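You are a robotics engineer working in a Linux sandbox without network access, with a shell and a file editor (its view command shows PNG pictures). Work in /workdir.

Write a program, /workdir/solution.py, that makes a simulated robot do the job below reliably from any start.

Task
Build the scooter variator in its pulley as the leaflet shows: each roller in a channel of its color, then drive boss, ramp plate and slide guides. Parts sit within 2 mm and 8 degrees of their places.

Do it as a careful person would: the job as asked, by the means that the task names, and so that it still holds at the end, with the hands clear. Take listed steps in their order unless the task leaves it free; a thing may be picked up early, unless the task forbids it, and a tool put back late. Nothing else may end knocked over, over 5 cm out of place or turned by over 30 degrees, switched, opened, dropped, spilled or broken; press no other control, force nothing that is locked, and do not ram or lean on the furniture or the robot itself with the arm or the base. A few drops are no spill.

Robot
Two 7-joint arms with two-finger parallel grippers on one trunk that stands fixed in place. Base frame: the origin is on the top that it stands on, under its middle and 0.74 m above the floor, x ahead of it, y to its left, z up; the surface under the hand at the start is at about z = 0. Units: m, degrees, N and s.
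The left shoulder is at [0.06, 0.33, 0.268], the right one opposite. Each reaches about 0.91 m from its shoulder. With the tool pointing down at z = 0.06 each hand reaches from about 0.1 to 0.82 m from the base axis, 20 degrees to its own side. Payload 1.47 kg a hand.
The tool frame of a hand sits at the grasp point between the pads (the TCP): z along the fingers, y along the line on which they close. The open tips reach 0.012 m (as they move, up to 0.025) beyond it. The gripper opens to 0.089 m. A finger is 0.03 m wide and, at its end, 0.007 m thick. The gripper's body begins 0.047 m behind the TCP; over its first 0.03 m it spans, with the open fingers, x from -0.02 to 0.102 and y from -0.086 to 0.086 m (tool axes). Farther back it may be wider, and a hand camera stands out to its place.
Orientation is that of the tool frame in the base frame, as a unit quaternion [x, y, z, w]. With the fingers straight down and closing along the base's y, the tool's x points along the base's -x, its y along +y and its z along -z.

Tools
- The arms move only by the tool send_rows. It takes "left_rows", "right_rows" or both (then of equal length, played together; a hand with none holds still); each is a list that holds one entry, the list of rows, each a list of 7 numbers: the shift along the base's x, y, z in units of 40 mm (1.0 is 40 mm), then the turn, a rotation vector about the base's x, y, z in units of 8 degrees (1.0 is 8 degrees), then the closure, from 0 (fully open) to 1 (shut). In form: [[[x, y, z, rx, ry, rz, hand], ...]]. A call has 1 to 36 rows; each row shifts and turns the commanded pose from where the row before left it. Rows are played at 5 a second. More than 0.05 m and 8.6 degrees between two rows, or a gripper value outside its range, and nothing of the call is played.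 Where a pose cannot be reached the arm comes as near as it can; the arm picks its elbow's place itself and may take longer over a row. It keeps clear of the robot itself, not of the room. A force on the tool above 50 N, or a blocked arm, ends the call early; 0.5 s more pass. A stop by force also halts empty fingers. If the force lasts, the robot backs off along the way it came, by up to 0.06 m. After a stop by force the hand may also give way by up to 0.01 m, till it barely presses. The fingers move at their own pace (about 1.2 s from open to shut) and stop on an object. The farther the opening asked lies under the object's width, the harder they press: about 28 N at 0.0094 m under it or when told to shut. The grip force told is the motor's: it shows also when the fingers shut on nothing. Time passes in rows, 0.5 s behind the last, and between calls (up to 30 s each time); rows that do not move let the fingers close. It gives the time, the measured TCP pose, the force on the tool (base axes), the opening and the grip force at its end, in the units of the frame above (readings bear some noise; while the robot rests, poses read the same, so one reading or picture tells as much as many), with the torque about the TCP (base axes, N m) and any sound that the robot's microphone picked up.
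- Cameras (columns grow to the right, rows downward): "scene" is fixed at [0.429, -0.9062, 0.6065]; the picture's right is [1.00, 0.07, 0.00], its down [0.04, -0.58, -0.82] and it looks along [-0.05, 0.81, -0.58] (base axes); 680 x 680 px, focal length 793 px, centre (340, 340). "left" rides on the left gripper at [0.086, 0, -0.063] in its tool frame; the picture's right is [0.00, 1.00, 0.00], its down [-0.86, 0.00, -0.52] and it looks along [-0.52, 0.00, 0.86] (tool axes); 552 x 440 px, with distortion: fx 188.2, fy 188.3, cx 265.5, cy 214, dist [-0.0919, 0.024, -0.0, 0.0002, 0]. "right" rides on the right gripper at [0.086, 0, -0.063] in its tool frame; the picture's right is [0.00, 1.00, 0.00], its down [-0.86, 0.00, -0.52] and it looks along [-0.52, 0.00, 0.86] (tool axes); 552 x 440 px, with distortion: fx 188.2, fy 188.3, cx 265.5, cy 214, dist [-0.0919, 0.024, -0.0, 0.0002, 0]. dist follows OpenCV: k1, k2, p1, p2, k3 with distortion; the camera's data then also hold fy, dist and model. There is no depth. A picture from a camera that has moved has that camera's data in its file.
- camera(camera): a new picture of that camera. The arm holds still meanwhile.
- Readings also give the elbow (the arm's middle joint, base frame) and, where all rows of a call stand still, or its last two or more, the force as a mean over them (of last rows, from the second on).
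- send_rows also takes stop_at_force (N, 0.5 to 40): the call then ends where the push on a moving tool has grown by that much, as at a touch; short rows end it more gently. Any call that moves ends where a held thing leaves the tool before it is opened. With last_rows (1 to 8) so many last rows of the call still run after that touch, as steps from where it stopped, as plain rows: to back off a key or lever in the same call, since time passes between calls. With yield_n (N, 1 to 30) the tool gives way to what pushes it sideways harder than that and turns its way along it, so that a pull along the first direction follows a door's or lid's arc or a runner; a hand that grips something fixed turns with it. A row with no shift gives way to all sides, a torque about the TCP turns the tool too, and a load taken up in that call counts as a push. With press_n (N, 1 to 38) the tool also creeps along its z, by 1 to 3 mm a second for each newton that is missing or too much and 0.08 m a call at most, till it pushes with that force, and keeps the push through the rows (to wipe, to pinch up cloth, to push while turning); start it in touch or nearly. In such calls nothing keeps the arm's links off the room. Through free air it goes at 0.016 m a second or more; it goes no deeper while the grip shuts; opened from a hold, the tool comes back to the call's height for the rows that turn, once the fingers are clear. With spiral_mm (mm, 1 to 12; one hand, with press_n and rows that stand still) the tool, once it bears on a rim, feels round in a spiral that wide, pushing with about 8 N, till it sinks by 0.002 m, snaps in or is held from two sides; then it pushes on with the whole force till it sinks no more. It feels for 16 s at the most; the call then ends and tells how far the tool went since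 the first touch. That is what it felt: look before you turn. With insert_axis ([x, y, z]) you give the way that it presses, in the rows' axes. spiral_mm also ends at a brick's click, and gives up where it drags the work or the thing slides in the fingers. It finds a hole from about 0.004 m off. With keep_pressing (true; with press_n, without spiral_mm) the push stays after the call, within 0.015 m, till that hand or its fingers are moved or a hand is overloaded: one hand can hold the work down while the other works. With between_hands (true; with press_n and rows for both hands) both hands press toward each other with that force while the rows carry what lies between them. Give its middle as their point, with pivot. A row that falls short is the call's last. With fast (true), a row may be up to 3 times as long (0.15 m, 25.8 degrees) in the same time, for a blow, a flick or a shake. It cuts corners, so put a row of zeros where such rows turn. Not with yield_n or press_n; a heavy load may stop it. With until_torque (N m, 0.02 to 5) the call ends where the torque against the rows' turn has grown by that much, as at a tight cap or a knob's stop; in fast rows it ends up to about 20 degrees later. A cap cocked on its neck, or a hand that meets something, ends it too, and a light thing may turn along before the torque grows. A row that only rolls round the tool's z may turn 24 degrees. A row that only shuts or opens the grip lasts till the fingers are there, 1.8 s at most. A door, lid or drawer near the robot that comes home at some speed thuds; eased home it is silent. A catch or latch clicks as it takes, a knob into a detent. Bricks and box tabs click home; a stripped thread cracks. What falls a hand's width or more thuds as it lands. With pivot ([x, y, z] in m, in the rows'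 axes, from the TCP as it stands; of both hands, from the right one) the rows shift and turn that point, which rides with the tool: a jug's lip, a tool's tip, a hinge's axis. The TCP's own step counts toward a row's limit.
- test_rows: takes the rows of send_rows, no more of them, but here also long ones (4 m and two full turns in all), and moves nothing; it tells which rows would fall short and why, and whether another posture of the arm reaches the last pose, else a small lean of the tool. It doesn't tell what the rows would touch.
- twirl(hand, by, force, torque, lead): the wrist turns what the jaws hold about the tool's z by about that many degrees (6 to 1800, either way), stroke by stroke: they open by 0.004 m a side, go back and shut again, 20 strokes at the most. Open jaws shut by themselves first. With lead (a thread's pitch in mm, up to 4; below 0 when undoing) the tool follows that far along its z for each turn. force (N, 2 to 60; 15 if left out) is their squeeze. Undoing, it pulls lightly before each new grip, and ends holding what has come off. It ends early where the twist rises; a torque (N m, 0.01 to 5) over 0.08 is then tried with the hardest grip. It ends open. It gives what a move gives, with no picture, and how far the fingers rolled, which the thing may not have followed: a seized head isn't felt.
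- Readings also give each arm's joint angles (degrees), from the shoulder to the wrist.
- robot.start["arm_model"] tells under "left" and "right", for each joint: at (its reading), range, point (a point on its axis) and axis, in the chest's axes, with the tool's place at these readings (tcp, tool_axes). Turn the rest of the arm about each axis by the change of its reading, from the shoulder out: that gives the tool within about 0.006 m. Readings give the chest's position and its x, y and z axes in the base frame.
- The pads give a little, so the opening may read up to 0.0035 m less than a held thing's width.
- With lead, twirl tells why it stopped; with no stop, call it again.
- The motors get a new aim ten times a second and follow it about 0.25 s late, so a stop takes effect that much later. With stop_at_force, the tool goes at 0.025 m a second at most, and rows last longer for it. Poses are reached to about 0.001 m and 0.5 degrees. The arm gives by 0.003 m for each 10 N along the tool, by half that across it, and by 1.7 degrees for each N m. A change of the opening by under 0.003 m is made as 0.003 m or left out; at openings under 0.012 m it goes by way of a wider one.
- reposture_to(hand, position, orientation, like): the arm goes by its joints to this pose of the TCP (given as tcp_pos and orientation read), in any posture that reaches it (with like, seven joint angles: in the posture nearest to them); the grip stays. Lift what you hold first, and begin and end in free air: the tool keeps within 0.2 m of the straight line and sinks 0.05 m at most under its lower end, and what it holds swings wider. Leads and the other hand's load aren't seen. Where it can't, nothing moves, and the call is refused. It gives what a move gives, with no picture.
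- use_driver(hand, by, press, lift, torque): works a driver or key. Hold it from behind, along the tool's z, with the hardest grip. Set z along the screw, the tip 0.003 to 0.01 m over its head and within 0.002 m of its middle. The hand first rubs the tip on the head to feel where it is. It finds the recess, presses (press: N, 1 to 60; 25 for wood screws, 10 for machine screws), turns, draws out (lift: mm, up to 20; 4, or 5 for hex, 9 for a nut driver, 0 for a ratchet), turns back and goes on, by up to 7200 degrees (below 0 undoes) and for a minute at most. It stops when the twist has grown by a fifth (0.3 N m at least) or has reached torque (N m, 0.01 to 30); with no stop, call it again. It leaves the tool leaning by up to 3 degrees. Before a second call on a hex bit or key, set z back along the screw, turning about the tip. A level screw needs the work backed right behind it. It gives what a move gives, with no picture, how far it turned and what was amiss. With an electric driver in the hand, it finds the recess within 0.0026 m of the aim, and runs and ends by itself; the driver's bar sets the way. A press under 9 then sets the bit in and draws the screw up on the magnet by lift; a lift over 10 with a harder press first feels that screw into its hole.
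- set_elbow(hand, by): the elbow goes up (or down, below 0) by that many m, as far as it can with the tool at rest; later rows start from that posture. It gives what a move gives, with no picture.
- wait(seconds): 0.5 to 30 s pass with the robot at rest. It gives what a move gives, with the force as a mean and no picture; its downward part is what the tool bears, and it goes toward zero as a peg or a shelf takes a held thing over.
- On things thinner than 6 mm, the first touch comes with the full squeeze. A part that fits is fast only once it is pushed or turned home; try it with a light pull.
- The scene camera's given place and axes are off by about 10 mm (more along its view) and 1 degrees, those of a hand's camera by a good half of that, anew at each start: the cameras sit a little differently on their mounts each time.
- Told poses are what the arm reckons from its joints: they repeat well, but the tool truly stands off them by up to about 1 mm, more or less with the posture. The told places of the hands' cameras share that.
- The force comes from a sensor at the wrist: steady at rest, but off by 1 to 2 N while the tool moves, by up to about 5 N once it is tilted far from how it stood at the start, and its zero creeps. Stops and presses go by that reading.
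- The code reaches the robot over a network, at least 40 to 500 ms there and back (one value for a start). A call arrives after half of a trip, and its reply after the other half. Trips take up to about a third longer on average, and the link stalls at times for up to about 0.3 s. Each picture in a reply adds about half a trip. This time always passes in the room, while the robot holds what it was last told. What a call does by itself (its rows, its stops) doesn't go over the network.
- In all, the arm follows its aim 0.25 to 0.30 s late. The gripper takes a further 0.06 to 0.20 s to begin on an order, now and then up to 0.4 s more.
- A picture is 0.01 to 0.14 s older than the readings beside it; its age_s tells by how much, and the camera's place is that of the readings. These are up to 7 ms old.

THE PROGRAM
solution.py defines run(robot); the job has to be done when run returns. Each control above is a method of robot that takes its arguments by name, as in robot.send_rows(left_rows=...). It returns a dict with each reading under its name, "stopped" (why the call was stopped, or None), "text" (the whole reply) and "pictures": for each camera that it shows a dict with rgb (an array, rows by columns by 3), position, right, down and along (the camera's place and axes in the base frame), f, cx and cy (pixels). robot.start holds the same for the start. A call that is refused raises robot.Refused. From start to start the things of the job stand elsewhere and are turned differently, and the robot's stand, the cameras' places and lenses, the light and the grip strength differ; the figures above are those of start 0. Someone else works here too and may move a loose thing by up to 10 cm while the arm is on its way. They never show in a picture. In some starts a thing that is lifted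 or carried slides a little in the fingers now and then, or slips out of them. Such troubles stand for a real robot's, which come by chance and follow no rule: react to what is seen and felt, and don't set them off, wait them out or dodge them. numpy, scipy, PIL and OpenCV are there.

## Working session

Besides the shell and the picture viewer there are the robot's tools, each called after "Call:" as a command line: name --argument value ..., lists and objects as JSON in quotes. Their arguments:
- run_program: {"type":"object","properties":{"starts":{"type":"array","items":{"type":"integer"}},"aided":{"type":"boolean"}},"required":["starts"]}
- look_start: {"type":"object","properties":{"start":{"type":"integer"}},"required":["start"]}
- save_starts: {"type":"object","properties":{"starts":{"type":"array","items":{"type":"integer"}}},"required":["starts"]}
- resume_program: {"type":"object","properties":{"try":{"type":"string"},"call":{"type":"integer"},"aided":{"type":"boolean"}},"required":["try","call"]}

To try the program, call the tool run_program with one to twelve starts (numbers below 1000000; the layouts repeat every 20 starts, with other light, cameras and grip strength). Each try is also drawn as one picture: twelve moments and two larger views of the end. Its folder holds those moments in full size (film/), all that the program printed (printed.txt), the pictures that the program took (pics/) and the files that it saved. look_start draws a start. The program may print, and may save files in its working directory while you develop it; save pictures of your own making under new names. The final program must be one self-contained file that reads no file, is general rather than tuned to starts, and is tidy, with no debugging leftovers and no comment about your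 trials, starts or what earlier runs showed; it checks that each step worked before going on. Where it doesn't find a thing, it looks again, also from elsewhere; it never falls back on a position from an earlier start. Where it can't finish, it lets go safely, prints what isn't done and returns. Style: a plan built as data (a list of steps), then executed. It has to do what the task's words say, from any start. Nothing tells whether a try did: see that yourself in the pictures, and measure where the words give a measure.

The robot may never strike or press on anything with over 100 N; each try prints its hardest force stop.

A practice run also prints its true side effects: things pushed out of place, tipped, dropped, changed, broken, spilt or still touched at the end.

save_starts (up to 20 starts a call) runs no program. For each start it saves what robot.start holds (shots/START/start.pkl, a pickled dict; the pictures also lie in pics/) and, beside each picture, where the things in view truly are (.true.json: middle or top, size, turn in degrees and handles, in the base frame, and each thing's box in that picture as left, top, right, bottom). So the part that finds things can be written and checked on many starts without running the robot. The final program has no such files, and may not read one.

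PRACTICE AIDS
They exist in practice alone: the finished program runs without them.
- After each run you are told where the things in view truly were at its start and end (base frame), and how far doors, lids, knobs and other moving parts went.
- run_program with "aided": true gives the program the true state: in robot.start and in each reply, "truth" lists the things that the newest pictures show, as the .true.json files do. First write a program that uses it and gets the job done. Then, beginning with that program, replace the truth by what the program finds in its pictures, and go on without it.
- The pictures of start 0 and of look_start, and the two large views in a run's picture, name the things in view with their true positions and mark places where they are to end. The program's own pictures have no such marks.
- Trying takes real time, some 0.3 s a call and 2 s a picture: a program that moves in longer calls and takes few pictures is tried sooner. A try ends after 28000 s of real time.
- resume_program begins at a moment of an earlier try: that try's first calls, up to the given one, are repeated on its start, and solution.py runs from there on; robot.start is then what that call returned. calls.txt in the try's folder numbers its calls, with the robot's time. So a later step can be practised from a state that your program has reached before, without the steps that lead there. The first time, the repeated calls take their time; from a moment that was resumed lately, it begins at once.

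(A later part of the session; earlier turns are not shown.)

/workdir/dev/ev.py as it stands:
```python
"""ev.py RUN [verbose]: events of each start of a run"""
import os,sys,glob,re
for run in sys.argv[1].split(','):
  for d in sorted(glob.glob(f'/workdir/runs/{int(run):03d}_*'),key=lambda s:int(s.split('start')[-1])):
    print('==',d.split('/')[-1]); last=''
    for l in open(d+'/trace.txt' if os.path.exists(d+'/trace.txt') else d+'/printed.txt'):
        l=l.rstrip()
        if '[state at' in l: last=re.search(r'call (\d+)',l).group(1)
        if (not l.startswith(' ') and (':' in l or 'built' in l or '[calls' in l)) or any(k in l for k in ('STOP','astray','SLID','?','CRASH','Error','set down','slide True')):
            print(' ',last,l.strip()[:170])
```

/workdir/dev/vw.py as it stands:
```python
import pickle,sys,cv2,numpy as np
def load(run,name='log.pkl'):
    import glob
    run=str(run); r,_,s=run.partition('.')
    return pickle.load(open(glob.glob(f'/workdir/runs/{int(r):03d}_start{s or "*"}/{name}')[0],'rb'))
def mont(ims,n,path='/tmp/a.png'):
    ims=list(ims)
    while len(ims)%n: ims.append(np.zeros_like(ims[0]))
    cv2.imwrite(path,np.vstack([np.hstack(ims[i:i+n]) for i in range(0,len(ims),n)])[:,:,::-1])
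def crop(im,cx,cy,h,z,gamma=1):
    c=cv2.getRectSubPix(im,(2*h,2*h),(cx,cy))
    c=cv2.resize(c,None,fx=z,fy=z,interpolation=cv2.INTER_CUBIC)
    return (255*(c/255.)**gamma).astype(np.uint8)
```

Call:
run_program --starts '[1,2,4,6,11,13,16,18]' --aided true

```text
start 1: the program ran to its end; ended at 764 s after 396 calls; force stops 0; side effects: none; picture: runs/028_start1/film.png
truly, at the start (base frame, m): red roller middle [0.284, 0.388, 0.02], turned -81.0 degrees; yellow roller middle [0.293, 0.336, 0.02], turned -81.0 degrees; red roller middle [0.301, 0.285, 0.02], turned -81.0 degrees; yellow roller middle [0.337, 0.396, 0.02], turned -81.0 degrees; red roller middle [0.346, 0.345, 0.02], turned -81.0 degrees; yellow roller middle [0.354, 0.294, 0.02], turned -81.0 degrees; drive boss middle [0.194, 0.342, 0.025], turned 83.0 degrees; ramp plate middle [0.201, -0.089, 0.01], turned -13.0 degrees; slide guide middle [0.332, -0.052, 0.008], turned -63.0 degrees; slide guide middle [0.311, -0.246, 0.008], turned 101.0 degrees; leaflet middle [0.578, 0.161, 0.133], turned -101.0 degrees; variator pulley middle [0.255, 0.15, 0.035], turned -90.0 degrees; roller rest middle [0.319, 0.34, 0.007], turned -81.0 degrees
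truly, at the end (base frame, m): red roller middle [0.379, 0.501, 0.008], turned -103.0 degrees; yellow roller middle [0.293, 0.336, 0.02], turned -81.0 degrees; red roller middle [0.279, 0.167, 0.036], turned -145.0 degrees; yellow roller middle [0.337, 0.396, 0.02], turned -81.0 degrees; red roller middle [0.229, 0.163, 0.036], turned 154.0 degrees; yellow roller middle [0.354, 0.294, 0.02], turned -81.0 degrees; drive boss middle [0.194, 0.342, 0.025], turned 83.0 degrees; ramp plate middle [0.201, -0.089, 0.01], turned -13.0 degrees; slide guide middle [0.332, -0.052, 0.008], turned -63.0 degrees; slide guide middle [0.109, 0.11, 0.008], turned -12.0 degrees; slide guide middle [0.311, -0.246, 0.008], turned 101.0 degrees; roller rest middle [0.319, 0.34, 0.007], turned -81.0 degrees; variator pulley middle [0.255, 0.15, 0.035], turned -86.0 degrees; leaflet middle [0.578, 0.161, 0.133], turned -101.0 degrees
Not done: red roller at 240 degrees, yellow roller at 60 degrees, yellow roller at 180 degrees, yellow roller at 300 degrees, drive boss, ramp plate, slide guide at 30 degrees, slide guide at 150 degrees, slide guide at 270 degrees

start 2: the program ran to its end; ended at 541 s after 388 calls; force stops 0; side effects: none; picture: runs/028_start2/film.png
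truly, at the start (base frame, m): red roller middle [0.21, 0.414, 0.02], turned -79.0 degrees; yellow roller middle [0.22, 0.363, 0.02], turned -79.0 degrees; red roller middle [0.23, 0.312, 0.02], turned -79.0 degrees; yellow roller middle [0.263, 0.424, 0.02], turned -79.0 degrees; red roller middle [0.273, 0.373, 0.02], turned -79.0 degrees; yellow roller middle [0.283, 0.322, 0.02], turned -79.0 degrees; drive boss middle [0.23, -0.156, 0.025], turned 84.0 degrees; ramp plate middle [0.312, -0.039, 0.01], turned 153.0 degrees; slide guide middle [0.179, 0.133, 0.008], turned 66.0 degrees; slide guide middle [0.199, 0.043, 0.008], turned -18.0 degrees; slide guide middle [0.278, -0.251, 0.008], turned 161.0 degrees; leaflet middle [0.596, 0.228, 0.133], turned -75.0 degrees; variator pulley middle [0.305, 0.15, 0.035], turned -90.0 degrees
truly, at the end (base frame, m): yellow roller middle [0.281, 0.134, 0.036], turned -147.0 degrees; drive boss middle [0.305, 0.15, 0.041], turned 116.0 degrees; ramp plate middle [0.306, 0.15, 0.055], turned 153.0 degrees; slide guide middle [0.33, 0.111, 0.056], turned -58.0 degrees; slide guide middle [0.327, 0.191, 0.056], turned 63.0 degrees; slide guide middle [0.26, 0.148, 0.056], turned -177.0 degrees; variator pulley middle [0.305, 0.15, 0.035], turned -87.0 degrees; leaflet middle [0.596, 0.228, 0.133], turned -75.0 degrees; roller rest middle [0.247, 0.367, 0.007], turned -79.0 degrees
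The variator is built.

start 4: the program ran to its end; ended at 803 s after 530 calls; force stops 0; side effects: none; picture: runs/028_start4/film.png
truly, at the start (base frame, m): red roller middle [0.196, 0.397, 0.02], turned -73.0 degrees; yellow roller middle [0.211, 0.348, 0.02], turned -73.0 degrees; red roller middle [0.227, 0.298, 0.02], turned -73.0 degrees; yellow roller middle [0.247, 0.413, 0.02], turned -73.0 degrees; red roller middle [0.263, 0.364, 0.02], turned -73.0 degrees; yellow roller middle [0.278, 0.314, 0.02], turned -73.0 degrees; drive boss middle [0.215, -0.177, 0.025], turned 13.0 degrees; ramp plate middle [0.128, -0.044, 0.01], turned 108.0 degrees; slide guide middle [0.422, 0.237, 0.008], turned -110.0 degrees; slide guide middle [0.152, 0.111, 0.008], turned -99.0 degrees; slide guide middle [0.233, -0.003, 0.008], turned 24.0 degrees; leaflet middle [0.584, 0.168, 0.133], turned -97.0 degrees; variator pulley middle [0.255, 0.15, 0.035], turned -90.0 degrees; roller rest middle [0.237, 0.355, 0.007], turned -73.0 degrees
truly, at the end (base frame, m): drive boss middle [0.255, 0.151, 0.041], turned 44.0 degrees; ramp plate middle [0.255, 0.15, 0.055], turned 150.0 degrees; slide guide middle [0.278, 0.11, 0.056], turned -59.0 degrees; slide guide middle [0.209, 0.15, 0.056], turned -179.0 degrees; slide guide middle [0.277, 0.19, 0.056], turned 61.0 degrees; variator pulley middle [0.254, 0.15, 0.035], turned -89.0 degrees; roller rest middle [0.239, 0.38, 0.007], turned -80.0 degrees; leaflet middle [0.584, 0.168, 0.133], turned -97.0 degrees
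The variator is built.

start 6: the program ran to its end; ended at 1170 s after 629 calls; force stops 0; side effects: none; picture: runs/028_start6/film.png
truly, at the start (base frame, m): red roller middle [0.225, 0.348, 0.02], turned -87.0 degrees; yellow roller middle [0.227, 0.296, 0.02], turned -87.0 degrees; red roller middle [0.23, 0.244, 0.02], turned -87.0 degrees; yellow roller middle [0.279, 0.35, 0.02], turned -87.0 degrees; red roller middle [0.281, 0.299, 0.02], turned -87.0 degrees; yellow roller middle [0.284, 0.247, 0.02], turned -87.0 degrees; drive boss middle [0.091, 0.163, 0.025], turned 152.0 degrees; ramp plate middle [0.27, -0.165, 0.01], turned 91.0 degrees; slide guide middle [0.316, -0.046, 0.008], turned 146.0 degrees; slide guide middle [0.342, 0.102, 0.008], turned -87.0 degrees; slide guide middle [0.098, 0.028, 0.008], turned -52.0 degrees; leaflet middle [0.528, 0.024, 0.133], turned -81.0 degrees; variator pulley middle [0.205, 0.1, 0.035], turned -90.0 degrees; roller rest middle [0.254, 0.297, 0.007], turned -87.0 degrees
truly, at the end (base frame, m): red roller middle [0.178, 0.113, 0.036], turned 156.0 degrees; yellow roller middle [0.269, 0.282, 0.018], turned -62.0 degrees; yellow roller middle [0.429, -0.02, 0.01], turned -76.0 degrees; red roller middle [0.216, -0.117, 0.008], turned -139.0 degrees; yellow roller middle [0.252, 0.236, 0.02], turned 141.0 degrees; drive boss middle [0.091, 0.163, 0.025], turned 152.0 degrees; ramp plate middle [0.27, -0.165, 0.01], turned 91.0 degrees; slide guide middle [0.316, -0.046, 0.008], turned 146.0 degrees; slide guide middle [0.342, 0.102, 0.008], turned -87.0 degrees; slide guide middle [0.098, 0.028, 0.008], turned -52.0 degrees; variator pulley middle [0.205, 0.1, 0.035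], turned -86.0 degrees; leaflet middle [0.528, 0.024, 0.133], turned -81.0 degrees; roller rest middle [0.27, 0.279, 0.007], turned -102.0 degrees
Not done: red roller at 240 degrees, yellow roller at 60 degrees, yellow roller at 180 degrees, yellow roller at 300 degrees, drive boss, ramp plate, slide guide at 30 degrees, slide guide at 150 degrees, slide guide at 270 degrees

start 11: the program ran to its end; ended at 1321 s after 676 calls; force stops 0; side effects: none; picture: runs/028_start11/film.png
truly, at the start (base frame, m): red roller middle [0.252, 0.398, 0.02], turned -63.0 degrees; yellow roller middle [0.276, 0.352, 0.02], turned -63.0 degrees; red roller middle [0.299, 0.305, 0.02], turned -63.0 degrees; yellow roller middle [0.3, 0.423, 0.02], turned -63.0 degrees; red roller middle [0.324, 0.376, 0.02], turned -63.0 degrees; yellow roller middle [0.347, 0.33, 0.02], turned -63.0 degrees; drive boss middle [0.099, -0.034, 0.025], turned -3.0 degrees; ramp plate middle [0.307, -0.106, 0.01], turned -23.0 degrees; slide guide middle [0.169, 0.038, 0.008], turned 47.0 degrees; slide guide middle [0.191, -0.176, 0.008], turned 177.0 degrees; slide guide middle [0.343, 0.112, 0.008], turned -127.0 degrees; leaflet middle [0.505, 0.05, 0.133], turned -88.0 degrees; variator pulley middle [0.205, 0.15, 0.035], turned -90.0 degrees
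truly, at the end (base frame, m): red roller middle [0.179, 0.164, 0.036], turned -29.0 degrees; yellow roller middle [0.276, 0.352, 0.02], turned -63.0 degrees; red roller middle [0.23, 0.166, 0.036], turned -148.0 degrees; yellow roller middle [0.3, 0.423, 0.02], turned -63.0 degrees; red roller middle [0.278, 0.207, 0.01], turned 86.0 degrees; yellow roller middle [0.347, 0.33, 0.02], turned -63.0 degrees; drive boss middle [0.099, -0.034, 0.025], turned -3.0 degrees; ramp plate middle [0.307, -0.106, 0.01], turned -23.0 degrees; slide guide middle [0.169, 0.038, 0.008], turned 47.0 degrees; slide guide middle [0.191, -0.176, 0.008], turned 177.0 degrees; slide guide middle [0.343, 0.112, 0.008], turned -127.0 degrees; leaflet middle [0.505, 0.05, 0.133], turned -88.0 degrees; variator pulley middle [0.205, 0.151, 0.035], turned -88.0 degrees
Not done: red roller at 240 degrees, yellow roller at 60 degrees, yellow roller at 180 degrees, yellow roller at 300 degrees, drive boss, ramp plate, slide guide at 30 degrees, slide guide at 150 degrees, slide guide at 270 degrees

start 13: the program ran to its end; ended at 1184 s after 719 calls; force stops 0; side effects: none; picture: runs/028_start13/film.png
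truly, at the start (base frame, m): red roller middle [0.072, -0.144, 0.02], turned -53.0 degrees; yellow roller middle [0.104, -0.185, 0.02], turned -53.0 degrees; red roller middle [0.135, -0.227, 0.02], turned -53.0 degrees; yellow roller middle [0.115, -0.111, 0.02], turned -53.0 degrees; red roller middle [0.147, -0.152, 0.02], turned -53.0 degrees; yellow roller middle [0.178, -0.194, 0.02], turned -53.0 degrees; drive boss middle [0.526, -0.246, 0.025], turned -26.0 degrees; ramp plate middle [0.522, -0.407, 0.01], turned -7.0 degrees; slide guide middle [0.489, -0.522, 0.008], turned -81.0 degrees; slide guide middle [0.274, -0.449, 0.008], turned 172.0 degrees; slide guide middle [0.328, -0.574, 0.008], turned -160.0 degrees; leaflet middle [0.614, -0.107, 0.133], turned -50.0 degrees; variator pulley middle [0.357, -0.279, 0.035], turned -45.0 degrees; roller rest middle [0.126, -0.169, 0.007], turned -53.0 degrees
truly, at the end (base frame, m): red roller middle [0.329, -0.287, 0.036], turned 17.0 degrees; yellow roller middle [0.335, -0.259, 0.036], turned -45.0 degrees; red roller middle [0.377, -0.299, 0.036], turned -43.0 degrees; yellow roller middle [0.35, -0.307, 0.036], turned -104.0 degrees; red roller middle [0.364, -0.251, 0.036], turned -104.0 degrees; yellow roller middle [0.427, -0.06, 0.01], turned 130.0 degrees; drive boss middle [0.526, -0.246, 0.025], turned -26.0 degrees; ramp plate middle [0.522, -0.407, 0.01], turned -7.0 degrees; slide guide middle [0.489, -0.522, 0.008], turned -81.0 degrees; slide guide middle [0.274, -0.449, 0.008], turned 172.0 degrees; slide guide middle [0.328, -0.574, 0.008], turned -160.0 degrees; roller rest middle [0.238, -0.07, 0.007], turned -60.0 degrees; variator pulley middle [0.356, -0.279, 0.035], turned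 -44.0 degrees
Not done: yellow roller at 300 degrees, drive boss, ramp plate, slide guide at 30 degrees, slide guide at 150 degrees, slide guide at 270 degrees

start 16: the program ran to its end; ended at 579 s after 438 calls; force stops 0; side effects: none; picture: runs/028_start16/film.png
truly, at the start (base frame, m): red roller middle [0.114, -0.082, 0.02], turned -66.0 degrees; yellow roller middle [0.136, -0.129, 0.02], turned -66.0 degrees; red roller middle [0.157, -0.177, 0.02], turned -66.0 degrees; yellow roller middle [0.164, -0.06, 0.02], turned -66.0 degrees; red roller middle [0.185, -0.107, 0.02], turned -66.0 degrees; yellow roller middle [0.206, -0.155, 0.02], turned -66.0 degrees; drive boss middle [0.488, -0.675, 0.025], turned -176.0 degrees; ramp plate middle [0.489, -0.411, 0.01], turned 128.0 degrees; slide guide middle [0.217, -0.38, 0.008], turned 33.0 degrees; slide guide middle [0.633, -0.332, 0.008], turned 172.0 degrees; slide guide middle [0.633, -0.465, 0.008], turned -128.0 degrees; leaflet middle [0.461, -0.1, 0.133], turned -48.0 degrees; variator pulley middle [0.357, -0.279, 0.035], turned -45.0 degrees; roller rest middle [0.161, -0.119, 0.007], turned -66.0 degrees
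truly, at the end (base frame, m): red roller middle [0.365, -0.251, 0.036], turned -105.0 degrees; yellow roller middle [0.35, -0.307, 0.036], turned -105.0 degrees; drive boss middle [0.358, -0.279, 0.041], turned -131.0 degrees; ramp plate middle [0.357, -0.279, 0.055], turned -165.0 degrees; slide guide middle [0.401, -0.29, 0.056], turned -15.0 degrees; slide guide middle [0.325, -0.312, 0.056], turned -135.0 degrees; slide guide middle [0.345, -0.235, 0.056], turned 105.0 degrees; variator pulley middle [0.358, -0.279, 0.035], turned -45.0 degrees; leaflet middle [0.461, -0.1, 0.133], turned -48.0 degrees; roller rest middle [0.161, -0.119, 0.007], turned -66.0 degrees
The variator is built.

start 18: the program ran to its end; ended at 596 s after 425 calls; force stops 0; side effects: none; picture: runs/028_start18/film.png
truly, at the start (base frame, m): red roller middle [0.257, 0.387, 0.02], turned -100.0 degrees; yellow roller middle [0.249, 0.336, 0.02], turned -100.0 degrees; red roller middle [0.24, 0.284, 0.02], turned -100.0 degrees; yellow roller middle [0.31, 0.378, 0.02], turned -100.0 degrees; red roller middle [0.302, 0.327, 0.02], turned -100.0 degrees; yellow roller middle [0.293, 0.275, 0.02], turned -100.0 degrees; drive boss middle [0.088, 0.147, 0.025], turned -54.0 degrees; ramp plate middle [0.147, -0.168, 0.01], turned 143.0 degrees; slide guide middle [0.128, -0.021, 0.008], turned -84.0 degrees; slide guide middle [0.327, -0.091, 0.008], turned 155.0 degrees; slide guide middle [0.354, -0.027, 0.008], turned -171.0 degrees; leaflet middle [0.517, -0.002, 0.133], turned -84.0 degrees; variator pulley middle [0.205, 0.1, 0.035], turned -90.0 degrees; roller rest middle [0.275, 0.331, 0.007], turned -100.0 degrees
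truly, at the end (base frame, m): drive boss middle [0.205, 0.1, 0.041], turned -85.0 degrees; ramp plate middle [0.204, 0.1, 0.055], turned 149.0 degrees; slide guide middle [0.226, 0.06, 0.056], turned -60.0 degrees; slide guide middle [0.228, 0.139, 0.056], turned 58.0 degrees; slide guide middle [0.159, 0.101, 0.056], turned 179.0 degrees; variator pulley middle [0.205, 0.099, 0.035], turned -91.0 degrees; leaflet middle [0.517, -0.002, 0.133], turned -84.0 degrees; roller rest middle [0.275, 0.331, 0.007], turned -100.0 degrees
The variator is built.
```

```bash
cd /workdir; python3 dev/ev.py 28
```

```text
== 028_start1
  76 red roller at 240 degrees: the red roller has moved
  96 set down [  0.372   0.5     0.026 180.     54.   ] [-0.2 -0.4  1.4]
  119 red roller at 240 degrees: the red roller is not where it was seen
  122 red roller at 240 degrees: the red roller is not where it was seen
  125 red roller at 240 degrees: the red roller is not where it was seen
  128 red roller at 240 degrees: the red roller is not where it was seen
  134 red roller at 240 degrees: the red roller is not where it was seen
  195 red roller at 240 degrees: the right hand finds no way
  236 red roller at 240 degrees: the red roller is not where it was seen
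  279 red roller at 240 degrees: the red roller is not where it was seen
  326 red roller at 240 degrees: the right hand was stopped on its way
  351 red roller at 240 degrees: the red roller is not where it was seen
  351 Giving up: the red roller at 240 degrees has failed 12 times
  351 Not done: red roller at 240 degrees, yellow roller at 60 degrees, yellow roller at 180 degrees, yellow roller at 300 degrees, drive boss, ramp plate, slide guide at 30 de
  351 [calls 396]
== 028_start2
  193 boss? 0.06870229 0.67175573
  337 The variator is built.
  337 [calls 388]
== 028_start4
  47 [call 65 STOP] stopped in row 3 (left hand): the held thing left the tool; the commanded pose is now the measured one
  47 red roller at 120 degrees: the red roller slipped out of the fingers
  103 [call 134 STOP] stopped in row 16 (left hand): the arm was blocked (arm near the other arm); the commanded pose is now the measured one
  103 red roller at 240 degrees: the right hand was stopped on its way
  195 yellow roller at 180 degrees: the yellow roller is not where it was seen
  198 yellow roller at 180 degrees: the yellow roller is not where it was seen
  201 set down [  0.332   0.41    0.034 180.    -24.   ] [ 0.1  0.1 -0.4]
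  253 yellow roller at 180 degrees: the yellow roller is not where it was seen
  256 yellow roller at 180 degrees: the yellow roller is not where it was seen
  259 set down [ 0.36   0.312  0.032 90.     0.   ] [ 0.   0.3 -0.4]
  409 set down [ 0.175 -0.013  0.029 30.     0.   ] [ 0.7 -0.7 -0.2]
  476 The variator is built.
  476 [calls 530]
== 028_start6
  48 [call 66 STOP] stopped in row 31 (left hand): the held thing left the tool; the commanded pose is now the measured one
  48 red roller at 120 degrees: the red roller slipped out of the fingers
  75 [pic 18 seat_straight] held [-2.7 -0.3 -6.8] tilt 89 SLID
  104 red roller at 240 degrees: the red roller is not where it was seen
  147 red roller at 240 degrees: the red roller is not where it was seen
  198 red roller at 240 degrees: the red roller is not where it was seen
  241 red roller at 240 degrees: the red roller is not where it was seen
  284 red roller at 240 degrees: the red roller is not where it was seen
  327 red roller at 240 degrees: the red roller is not where it was seen
  370 red roller at 240 degrees: the red roller is not where it was seen
  413 red roller at 240 degrees: the red roller is not where it was seen
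  456 red roller at 240 degrees: the red roller is not where it was seen
  499 red roller at 240 degrees: the red roller is not where it was seen
  542 red roller at 240 degrees: the red roller is not where it was seen
  585 red roller at 240 degrees: the red roller is not where it was seen
  585 Giving up: the red roller at 240 degrees has failed 12 times
  585 Not done: red roller at 240 degrees, yellow roller at 60 degrees, yellow roller at 180 degrees, yellow roller at 300 degrees, drive boss, ramp plate, slide guide at 30 de
  585 [calls 629]
== 028_start11
  47 [call 65 STOP] stopped in row 9 (left hand): the held thing left the tool; the commanded pose is now the measured one
  47 red roller at 120 degrees: the red roller slipped out of the fingers
  103 red roller at 240 degrees: the red roller cannot be grasped
  109 red roller at 240 degrees: no red roller is in reach
  172 red roller at 240 degrees: no red roller is in reach
  220 red roller at 240 degrees: no red roller is in reach
  268 red roller at 240 degrees: no red roller is in reach
  319 red roller at 240 degrees: no red roller is in reach
  370 red roller at 240 degrees: no red roller is in reach
  421 red roller at 240 degrees: no red roller is in reach
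  472 red roller at 240 degrees: no red roller is in reach
  523 red roller at 240 degrees: no red roller is in reach
  573 red roller at 240 degrees: no red roller is in reach
  624 red roller at 240 degrees: no red roller is in reach
  624 Giving up: the red roller at 240 degrees has failed 12 times
  624 Not done: red roller at 240 degrees, yellow roller at 60 degrees, yellow roller at 180 degrees, yellow roller at 300 degrees, drive boss, ramp plate, slide guide at 30 de
  624 [calls 676]
== 028_start13
  105 red roller at 240 degrees: the left hand finds no way
  112 red roller at 240 degrees: the right hand finds no way
  125 set down [  0.24  -0.13   0.03 210.   -24.  ] [ 0.4  0.9 10.3]
  148 [call 166 STOP] stopped in row 25 (right hand): the held thing left the tool; the commanded pose is now the measured one
  148 red roller at 240 degrees: the red roller slipped out of the fingers
  233 [call 251 STOP] stopped in row 5 (right hand): the held thing left the tool; the commanded pose is now the measured one
  233 yellow roller at 180 degrees: the yellow roller slipped out of the fingers
  289 yellow roller at 300 degrees: the yellow roller cannot be grasped
  295 yellow roller at 300 degrees: no yellow roller is in reach
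  332 yellow roller at 300 degrees: no yellow roller is in reach
  370 yellow roller at 300 degrees: no yellow roller is in reach
  409 yellow roller at 300 degrees: no yellow roller is in reach
  449 yellow roller at 300 degrees: no yellow roller is in reach
  487 yellow roller at 300 degrees: no yellow roller is in reach
  526 yellow roller at 300 degrees: no yellow roller is in reach
  564 yellow roller at 300 degrees: no yellow roller is in reach
  603 yellow roller at 300 degrees: no yellow roller is in reach
  641 yellow roller at 300 degrees: no yellow roller is in reach
  680 yellow roller at 300 degrees: no yellow roller is in reach
  680 Giving up: the yellow roller at 300 degrees has failed 12 times
  680 Not done: yellow roller at 300 degrees, drive boss, ramp plate, slide guide at 30 degrees, slide guide at 150 degrees, slide guide at 270 degrees
  680 [calls 719]
== 028_start16
  191 boss? 0.08394161 0.6167883
  250 slide guide at 30 degrees: the slide guide is not where it was seen
  291 set down [  0.69   -0.373   0.031  90.    -24.   ] [ 1.  -0.2 -0.1]
  359 set down [  0.307  -0.436   0.03  150.    -24.   ] [-0.4 -0.2 -0.3]
  382 slide True, again
  382 The variator is built.
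  382 [calls 438]
== 028_start18
  374 The variator is built.
  374 [calls 425]
```

```bash
cd /workdir; sed -n '/state at call 76/,/state at call 236/p' runs/028_start1/trace.txt | cut -c1-220 | head -80; cat dev/sh.py
```

```text
    [state at call 76, cpu 7]
    choices [(3.5, [0.28, 0.39], 'left', True), (0.5, [0.28, 0.39], 'left', False), (-0.5, [0.28, 0.39], 'right', False)]
    [pic 15 examine]
    [pic 16 examine]
    hypotheses [(0, 0.025), (0, 0.025), (0, 0.025), (1, 0.254), (1, 0.269)]
    tilted 0.2 0.025
    examined [283.8 388.8  21.7] 0.2 [283.6 388.4  20.8] 98.7 up [ 0. -1.  0.] 0.025
    choices [(3.8, [0.28, 0.39], 'left', True), (2.8, [0.28, 0.39], 'right', True), (0.7, [0.28, 0.39], 'left', False)]
    [pic 17 pick]
    again [0.  0.  0.3] 1.0 grasp [-261.    0.] 0.015 0.028999999999999998
red roller at 240 degrees: the red roller has moved
    [pic 18 free_hand]
    [pic 19 review]
    pulley [-0.44 -0.25 -0.02 -0.1 ] 135.0
red roller at 240 degrees
    [state at call 96, cpu 9]
    choices [(3.9, [0.28, 0.39], 'left', True), (3.8, [0.32, 0.39], 'left', True), (0.5, [0.28, 0.39], 'left', False)]
    [pic 20 examine]
    [pic 21 examine]
    hypotheses [(0, 0.034), (0, 0.034), (0, 0.034), (1, 0.213)]
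    tilted 2.5 0.033
    examined [315.2 391.3  21.2] 0.4 [313.9 391.4  20.5] 99.1 up [ 0. -1.  0.] 0.034
    choices [(1.0, [0.31, 0.39], 'left', False)]
    [pic 22 pick]
    again [ 0.5  0.4 -1.5] 0.028 grasp [-171.    0.] 0.02 0.034
    gripped 0.02 [-0.6  0.2 -0. ] [-0.3  0.3 -0.3]
    set down [  0.372   0.5     0.026 180.     54.   ] [-0.2 -0.4  1.4]
red roller at 240 degrees
    [state at call 119, cpu 12]
    choices [(4.3, [0.39, 0.5], 'left', True), (3.9, [0.32, 0.39], 'left', True), (1.0, [0.39, 0.5], 'left', False)]
    [pic 23 examine]
red roller at 240 degrees: the red roller is not where it was seen
red roller at 240 degrees
    [state at call 122, cpu 12]
    choices [(3.7, [0.32, 0.39], 'left', True), (0.2, [0.32, 0.39], 'left', False)]
    [pic 24 examine]
red roller at 240 degrees: the red roller is not where it was seen
red roller at 240 degrees
    [state at call 125, cpu 12]
    choices [(1.5, [0.37, 0.49], 'left', True), (0.6, [0.37, 0.49], 'left', False), (-2.4, [0.37, 0.49], 'right', False)]
    [pic 25 examine]
red roller at 240 degrees: the red roller is not where it was seen
red roller at 240 degrees
    [state at call 128, cpu 12]
    choices []
    [pic 26 search]
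    choices [(-0.0, [0.37, 0.49], 'left', False), (-1.7, [0.37, 0.49], 'left', True), (-2.5, [0.37, 0.49], 'right', False)]
    [pic 27 examine]
red roller at 240 degrees: the red roller is not where it was seen
red roller at 240 degrees
    [state at call 134, cpu 12]
    choices []
    [pic 28 search]
    [pic 29 search]
    [pic 30 search]
    [pic 31 search]
    [pic 32 search]
    [pic 33 search]
    [pic 34 calibrate]
    [pic 35 calibrate]
    [pic 36 calibrate]
    [pic 37 calibrate]
    [pic 38 calibrate]
  calibrated right [ 0.2558  0.15   34.0926 -0.    ] [ 0.0017  0.0052  0.0025 -0.6885 -0.2165 -0.7451] 86.0 5
    [pic 39 search]
    [pic 40 search]
    [pic 41 search]
    [pic 42 search]
    [pic 43 search]
    [pic 44 search]
    choices [(-5.3, [0.32, 0.39], 'left', True), (-6.3, [0.32, 0.39], 'left', False), (-7.8, [0.37, 0.49], 'right', False)]
    [pic 45 examine]
red roller at 240 degrees: the red roller is not where it was seen
red roller at 240 degrees
    [state at call 195, cpu 16]
    choices []
    [pic 46 search]
    [pic 47 search]
    [pic 48 search]
    [pic 49 search]
import sys; sys.path.insert(0,'/workdir/dev')
from vw import *
run=sys.argv[1]; L=load(run); idx=[int(a) for a in sys.argv[2].split(',')]
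h=int(sys.argv[3]) if len(sys.argv)>3 else 110; cy=int(sys.argv[4]) if len(sys.argv)>4 else 240
ims=[]
for i in idx:
    im=crop(L[i]['pic']['rgb'],L[i]['pic']['cx'],cy,h,1,0.7); im=cv2.resize(im,(500,500),interpolation=cv2.INTER_CUBIC)
    cv2.putText(im,f"{i} {L[i]['tag']}",(5,20),0,0.7,(255,0,255),2); ims.append(im)
mont(ims,3)
```

```bash
cd /workdir; sed -n '/state at call 48/,/state at call 198/p' runs/028_start6/trace.txt | cut -c1-220 | head -70; echo; sed -n '/state at call 47/,/state at call 172/p' runs/028_start11/trace.txt | cut -c1-220 | head -60
```

```text
    [state at call 48, cpu 6]
    choices [(3.4, [0.28, 0.3], 'left', True), (3.1, [0.28, 0.3], 'right', True), (3.0, [0.22, 0.35], 'left', True)]
    [pic 10 examine]
    [pic 11 examine]
    hypotheses [(0, 0.032), (0, 0.031), (0, 0.032), (1, 0.2)]
    tilted 0.8 0.031
    examined [281.4 298.9  20.9] 0.2 [281.5 298.6  20.7] 92.8 up [ 0. -1.  0.] 0.031
    choices [(3.5, [0.28, 0.3], 'left', True), (3.4, [0.28, 0.3], 'right', True), (0.7, [0.28, 0.3], 'left', False)]
    [pic 12 pick]
    again [-0.1 -0.  -0.6] 0.017 grasp [-87.   0.] 0.015 0.028999999999999998
    gripped 0.0154 [-0.1 -0.  -0. ] [-0.2  0.1  0.1]
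    [call 66 STOP] stopped in row 31 (left hand): the held thing left the tool; the commanded pose is now the measured one
red roller at 120 degrees: the red roller slipped out of the fingers
    [pic 13 free_hand]
    [pic 14 review]
    pulley [-0.07 -0.22  0.02 -0.28] 135.0
red roller at 120 degrees
    [state at call 75, cpu 8]
    choices [(3.1, [0.22, 0.35], 'left', True), (1.9, [0.22, 0.35], 'right', True), (0.2, [0.22, 0.35], 'left', False)]
    [pic 15 examine]
    [pic 16 examine]
    hypotheses [(0, 0.019), (0, 0.019), (0, 0.019), (1, 0.215), (1, 0.234)]
    tilted 0.5 0.019
    examined [224.8 347.9  21.2] 0.3 [224.3 347.5  20.4] 93.0 up [ 0. -1.  0.] 0.019
    choices [(2.0, [0.22, 0.35], 'left', True), (2.0, [0.22, 0.35], 'right', True), (0.5, [0.22, 0.35], 'left', False)]
    [pic 17 pick]
    again [-0.  -0.1  2.3] 0.028 grasp [-87.  36.] 0.015 0.028999999999999998
    gripped 0.0179 [ 0.3  0.  -0.4] [ 0.5 -0.9  1.1]
    [pic 18 seat_straight] held [-2.7 -0.3 -6.8] tilt 89 SLID
    pulley [-0.12 -0.02 -0.1  -0.18] 116.0
    down [-0.5  0.4  0.5  0.3  0.2] [ 0.3 -0.1  0.1]
    [pic 19 review]
    pulley [-0.53 -0.04  2.31  0.24] 126.0
red roller at 240 degrees
    [state at call 104, cpu 9]
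    choices []
    [pic 20 search]
    [pic 21 search]
    [pic 22 search]
    [pic 23 search]
    [pic 24 search]
    [pic 25 search]
    [pic 26 calibrate]
    [pic 27 calibrate]
    [pic 28 calibrate]
    [pic 29 calibrate]
    [pic 30 calibrate]
  calibrated right [ 0.2051  0.1005 33.4936  0.    ] [ 0.0047 -0.0001 -0.0005  0.2365  0.0873  0.3519] 94.8 5
    [pic 31 search]
    choices [(3.8, [0.22, -0.11], 'right', True), (3.1, [0.22, -0.11], 'left', True), (0.6, [0.22, -0.11], 'right', False)]
    [pic 32 examine]
red roller at 240 degrees: the red roller is not where it was seen
red roller at 240 degrees
    [state at call 147, cpu 12]
    choices []
    [pic 33 search]
    [pic 34 search]
    [pic 35 search]
    [unreach] right [ 0.105  0.1    0.28  60.     0.   ] 6 right hand would fall short: row 3, 4, 5, 6 (row 3: the arm would meet the other arm; short by 0.01 m and 18.0 degrees; another posture of the arm reaches the la
    [unreach] right [ 0.005  0.1    0.28  60.     0.   ] 6 right hand would fall short: row 2, 3, 4, 5, 6 (row 2: the arm would meet the other arm; short by 0.004 m and 3.0 degrees; no clear posture reaches the last pose
    [unreach] right [-0.095  0.2    0.28  60.     0.   ] 6 right hand would fall short: row 4, 5, 6 (row 4: the arm would meet the robot's body; short by 0.024 m and 12.0 degrees; no clear posture reaches the last pose f
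    [unreach] right [-0.095  0.1    0.28  60.     0.   ] 6 right hand would fall short: row 2, 3, 4, 5, 6 (row 2: the arm would meet the other arm; short by 0.019 m and 11.0 degrees; no clear posture reaches the last pos
    [unreach] right [ 0.005  0.     0.28  60.     0.   ] 6 right hand would fall short: row 4, 5, 6 (row 4: the arm would meet the robot's body; short by 0.01 m and 8.0 degrees; no clear posture reaches the last pose fro
    [pic 36 search]
    [unreach] right [ -0.095   0.1     0.28  180.      0.   ] 6 right hand would fall short: row 4, 5, 6 (row 4: the arm would meet the other arm; short by 0.009 m and 2.0 degrees; another posture of the arm reaches the 
    [unreach] right [  0.005   0.1     0.28  180.      0.   ] 6 right hand would fall short: row 5, 6 (row 5: the arm would meet the other arm; short by 0.065 m and 16.0 degrees; another posture of the arm reaches the la
    [unreach] right [ -0.095   0.      0.28  180.      0.   ] 6 right hand would fall short: row 5, 6 (row 5: the arm would meet the robot's body; short by 0.114 m and 25.0 degrees; no clear posture reaches the last pose
    [pic 37 search]
    [pic 38 search]
    [pic 39 search]

    [state at call 47, cpu 6]
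    choices [(3.2, [0.33, 0.38], 'left', True), (2.7, [0.25, 0.4], 'left', True), (0.7, [0.33, 0.38], 'left', False)]
    [pic 10 examine]
    [pic 11 examine]
    hypotheses [(0, 0.03), (0, 0.031), (0, 0.031), (1, 0.222), (1, 0.23)]
    tilted 1.6 0.033
    examined [324.  377.8  20.1] 0.2 [324.  377.4  19.9] 115.6 up [ 0. -1.  0.] 0.03
    choices [(3.4, [0.32, 0.38], 'left', True), (1.9, [0.32, 0.38], 'right', True), (1.0, [0.32, 0.38], 'left', False)]
    [pic 12 pick]
    again [-0.1 -0.1  0.2] 0.015 grasp [-64.   0.] 0.015 0.028999999999999998
    gripped 0.0147 [-0.6 -0.1  0.1] [ 0.1  0.  -0.2]
    [call 65 STOP] stopped in row 9 (left hand): the held thing left the tool; the commanded pose is now the measured one
red roller at 120 degrees: the red roller slipped out of the fingers
    [pic 13 free_hand]
    [pic 14 review]
    pulley [-0.13 -0.04  0.03 -0.1 ] 116.0
red roller at 120 degrees
    [state at call 74, cpu 7]
    choices [(2.7, [0.25, 0.4], 'left', True), (2.2, [0.28, 0.21], 'left', True), (1.6, [0.28, 0.21], 'right', True)]
    [pic 15 examine]
    [pic 16 examine]
    hypotheses [(0, 0.02), (0, 0.021), (0, 0.02), (1, 0.244), (1, 0.274)]
    tilted 1.0 0.021
    examined [252.3 399.7  21.1] 0.3 [252.  398.7  19.4] 117.6 up [ 0. -1.  0.] 0.02
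    choices [(2.4, [0.25, 0.4], 'left', True), (2.1, [0.25, 0.4], 'right', True), (0.7, [0.25, 0.4], 'left', False)]
    [pic 17 pick]
    again [0.  0.2 1.9] 0.012 grasp [-62.  24.] 0.015 0.028999999999999998
    gripped 0.0147 [ 0.   0.4 -0.1] [ 0.5 -0.3  0.1]
    [pic 18 seat_straight] held [-0.6 -0.6 -0. ] tilt 90
    pulley [ 0.25 -0.08 -0.04  0.15] 96.0
    down [ 0.1 -0.4  0.3  0.1  0.4] [ 0.5 -0.6 -0.1]
    [pic 19 review]
    pulley [-0.38  0.11  0.31 -0.12] 124.0
red roller at 240 degrees
    [state at call 103, cpu 9]
    choices [(2.9, [0.28, 0.22], 'left', True), (2.3, [0.28, 0.22], 'right', True), (-0.7, [0.28, 0.22], 'left', False)]
    [pic 20 examine]
    [pic 21 examine]
    hypotheses [(0, 0.057), (0, 0.056), (0, 0.056), (1, 0.221), (1, 0.218)]
    tilted 2.3 0.05
    examined [278.4 207.8  12.9] 0.5 [278.7 207.4  11.6] 85.9 up [ 0. -1.  0.] 0.056
    choices []
red roller at 240 degrees: the red roller cannot be grasped
red roller at 240 degrees
    [state at call 109, cpu 10]
    choices []
    [pic 22 search]
    [pic 23 search]
    [pic 24 search]
    [pic 25 search]
    [pic 26 search]
    [pic 27 search]
    [pic 28 calibrate]
    [pic 29 calibrate]
    [pic 30 calibrate]
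    [pic 31 calibrate]
    [pic 32 calibrate]
  calibrated right [ 0.2051  0.1501 32.3719 -0.    ] [ 0.0027  0.002   0.003  -0.2515  0.0325  0.1769] 106.4 5
    [pic 33 search]
    [unreach] right [  0.205   0.15    0.28  120.      0.   ] 6 right hand would fall short: row 2, 3, 4, 5, 6 (row 2: the arm would meet the other arm; short by 0.0 m and 15.0 degrees; another posture of the arm reaches
```

```bash
cd /workdir; python3 dev/sh.py 28.1 15,17,18,20,22,23 150 200; cp /tmp/a.png /tmp/a1.png; python3 dev/sh.py 28.6 15,17,18,31,32,13 150 200;  cp /tmp/a.png /tmp/a2.png
```

```text
(no output)
```

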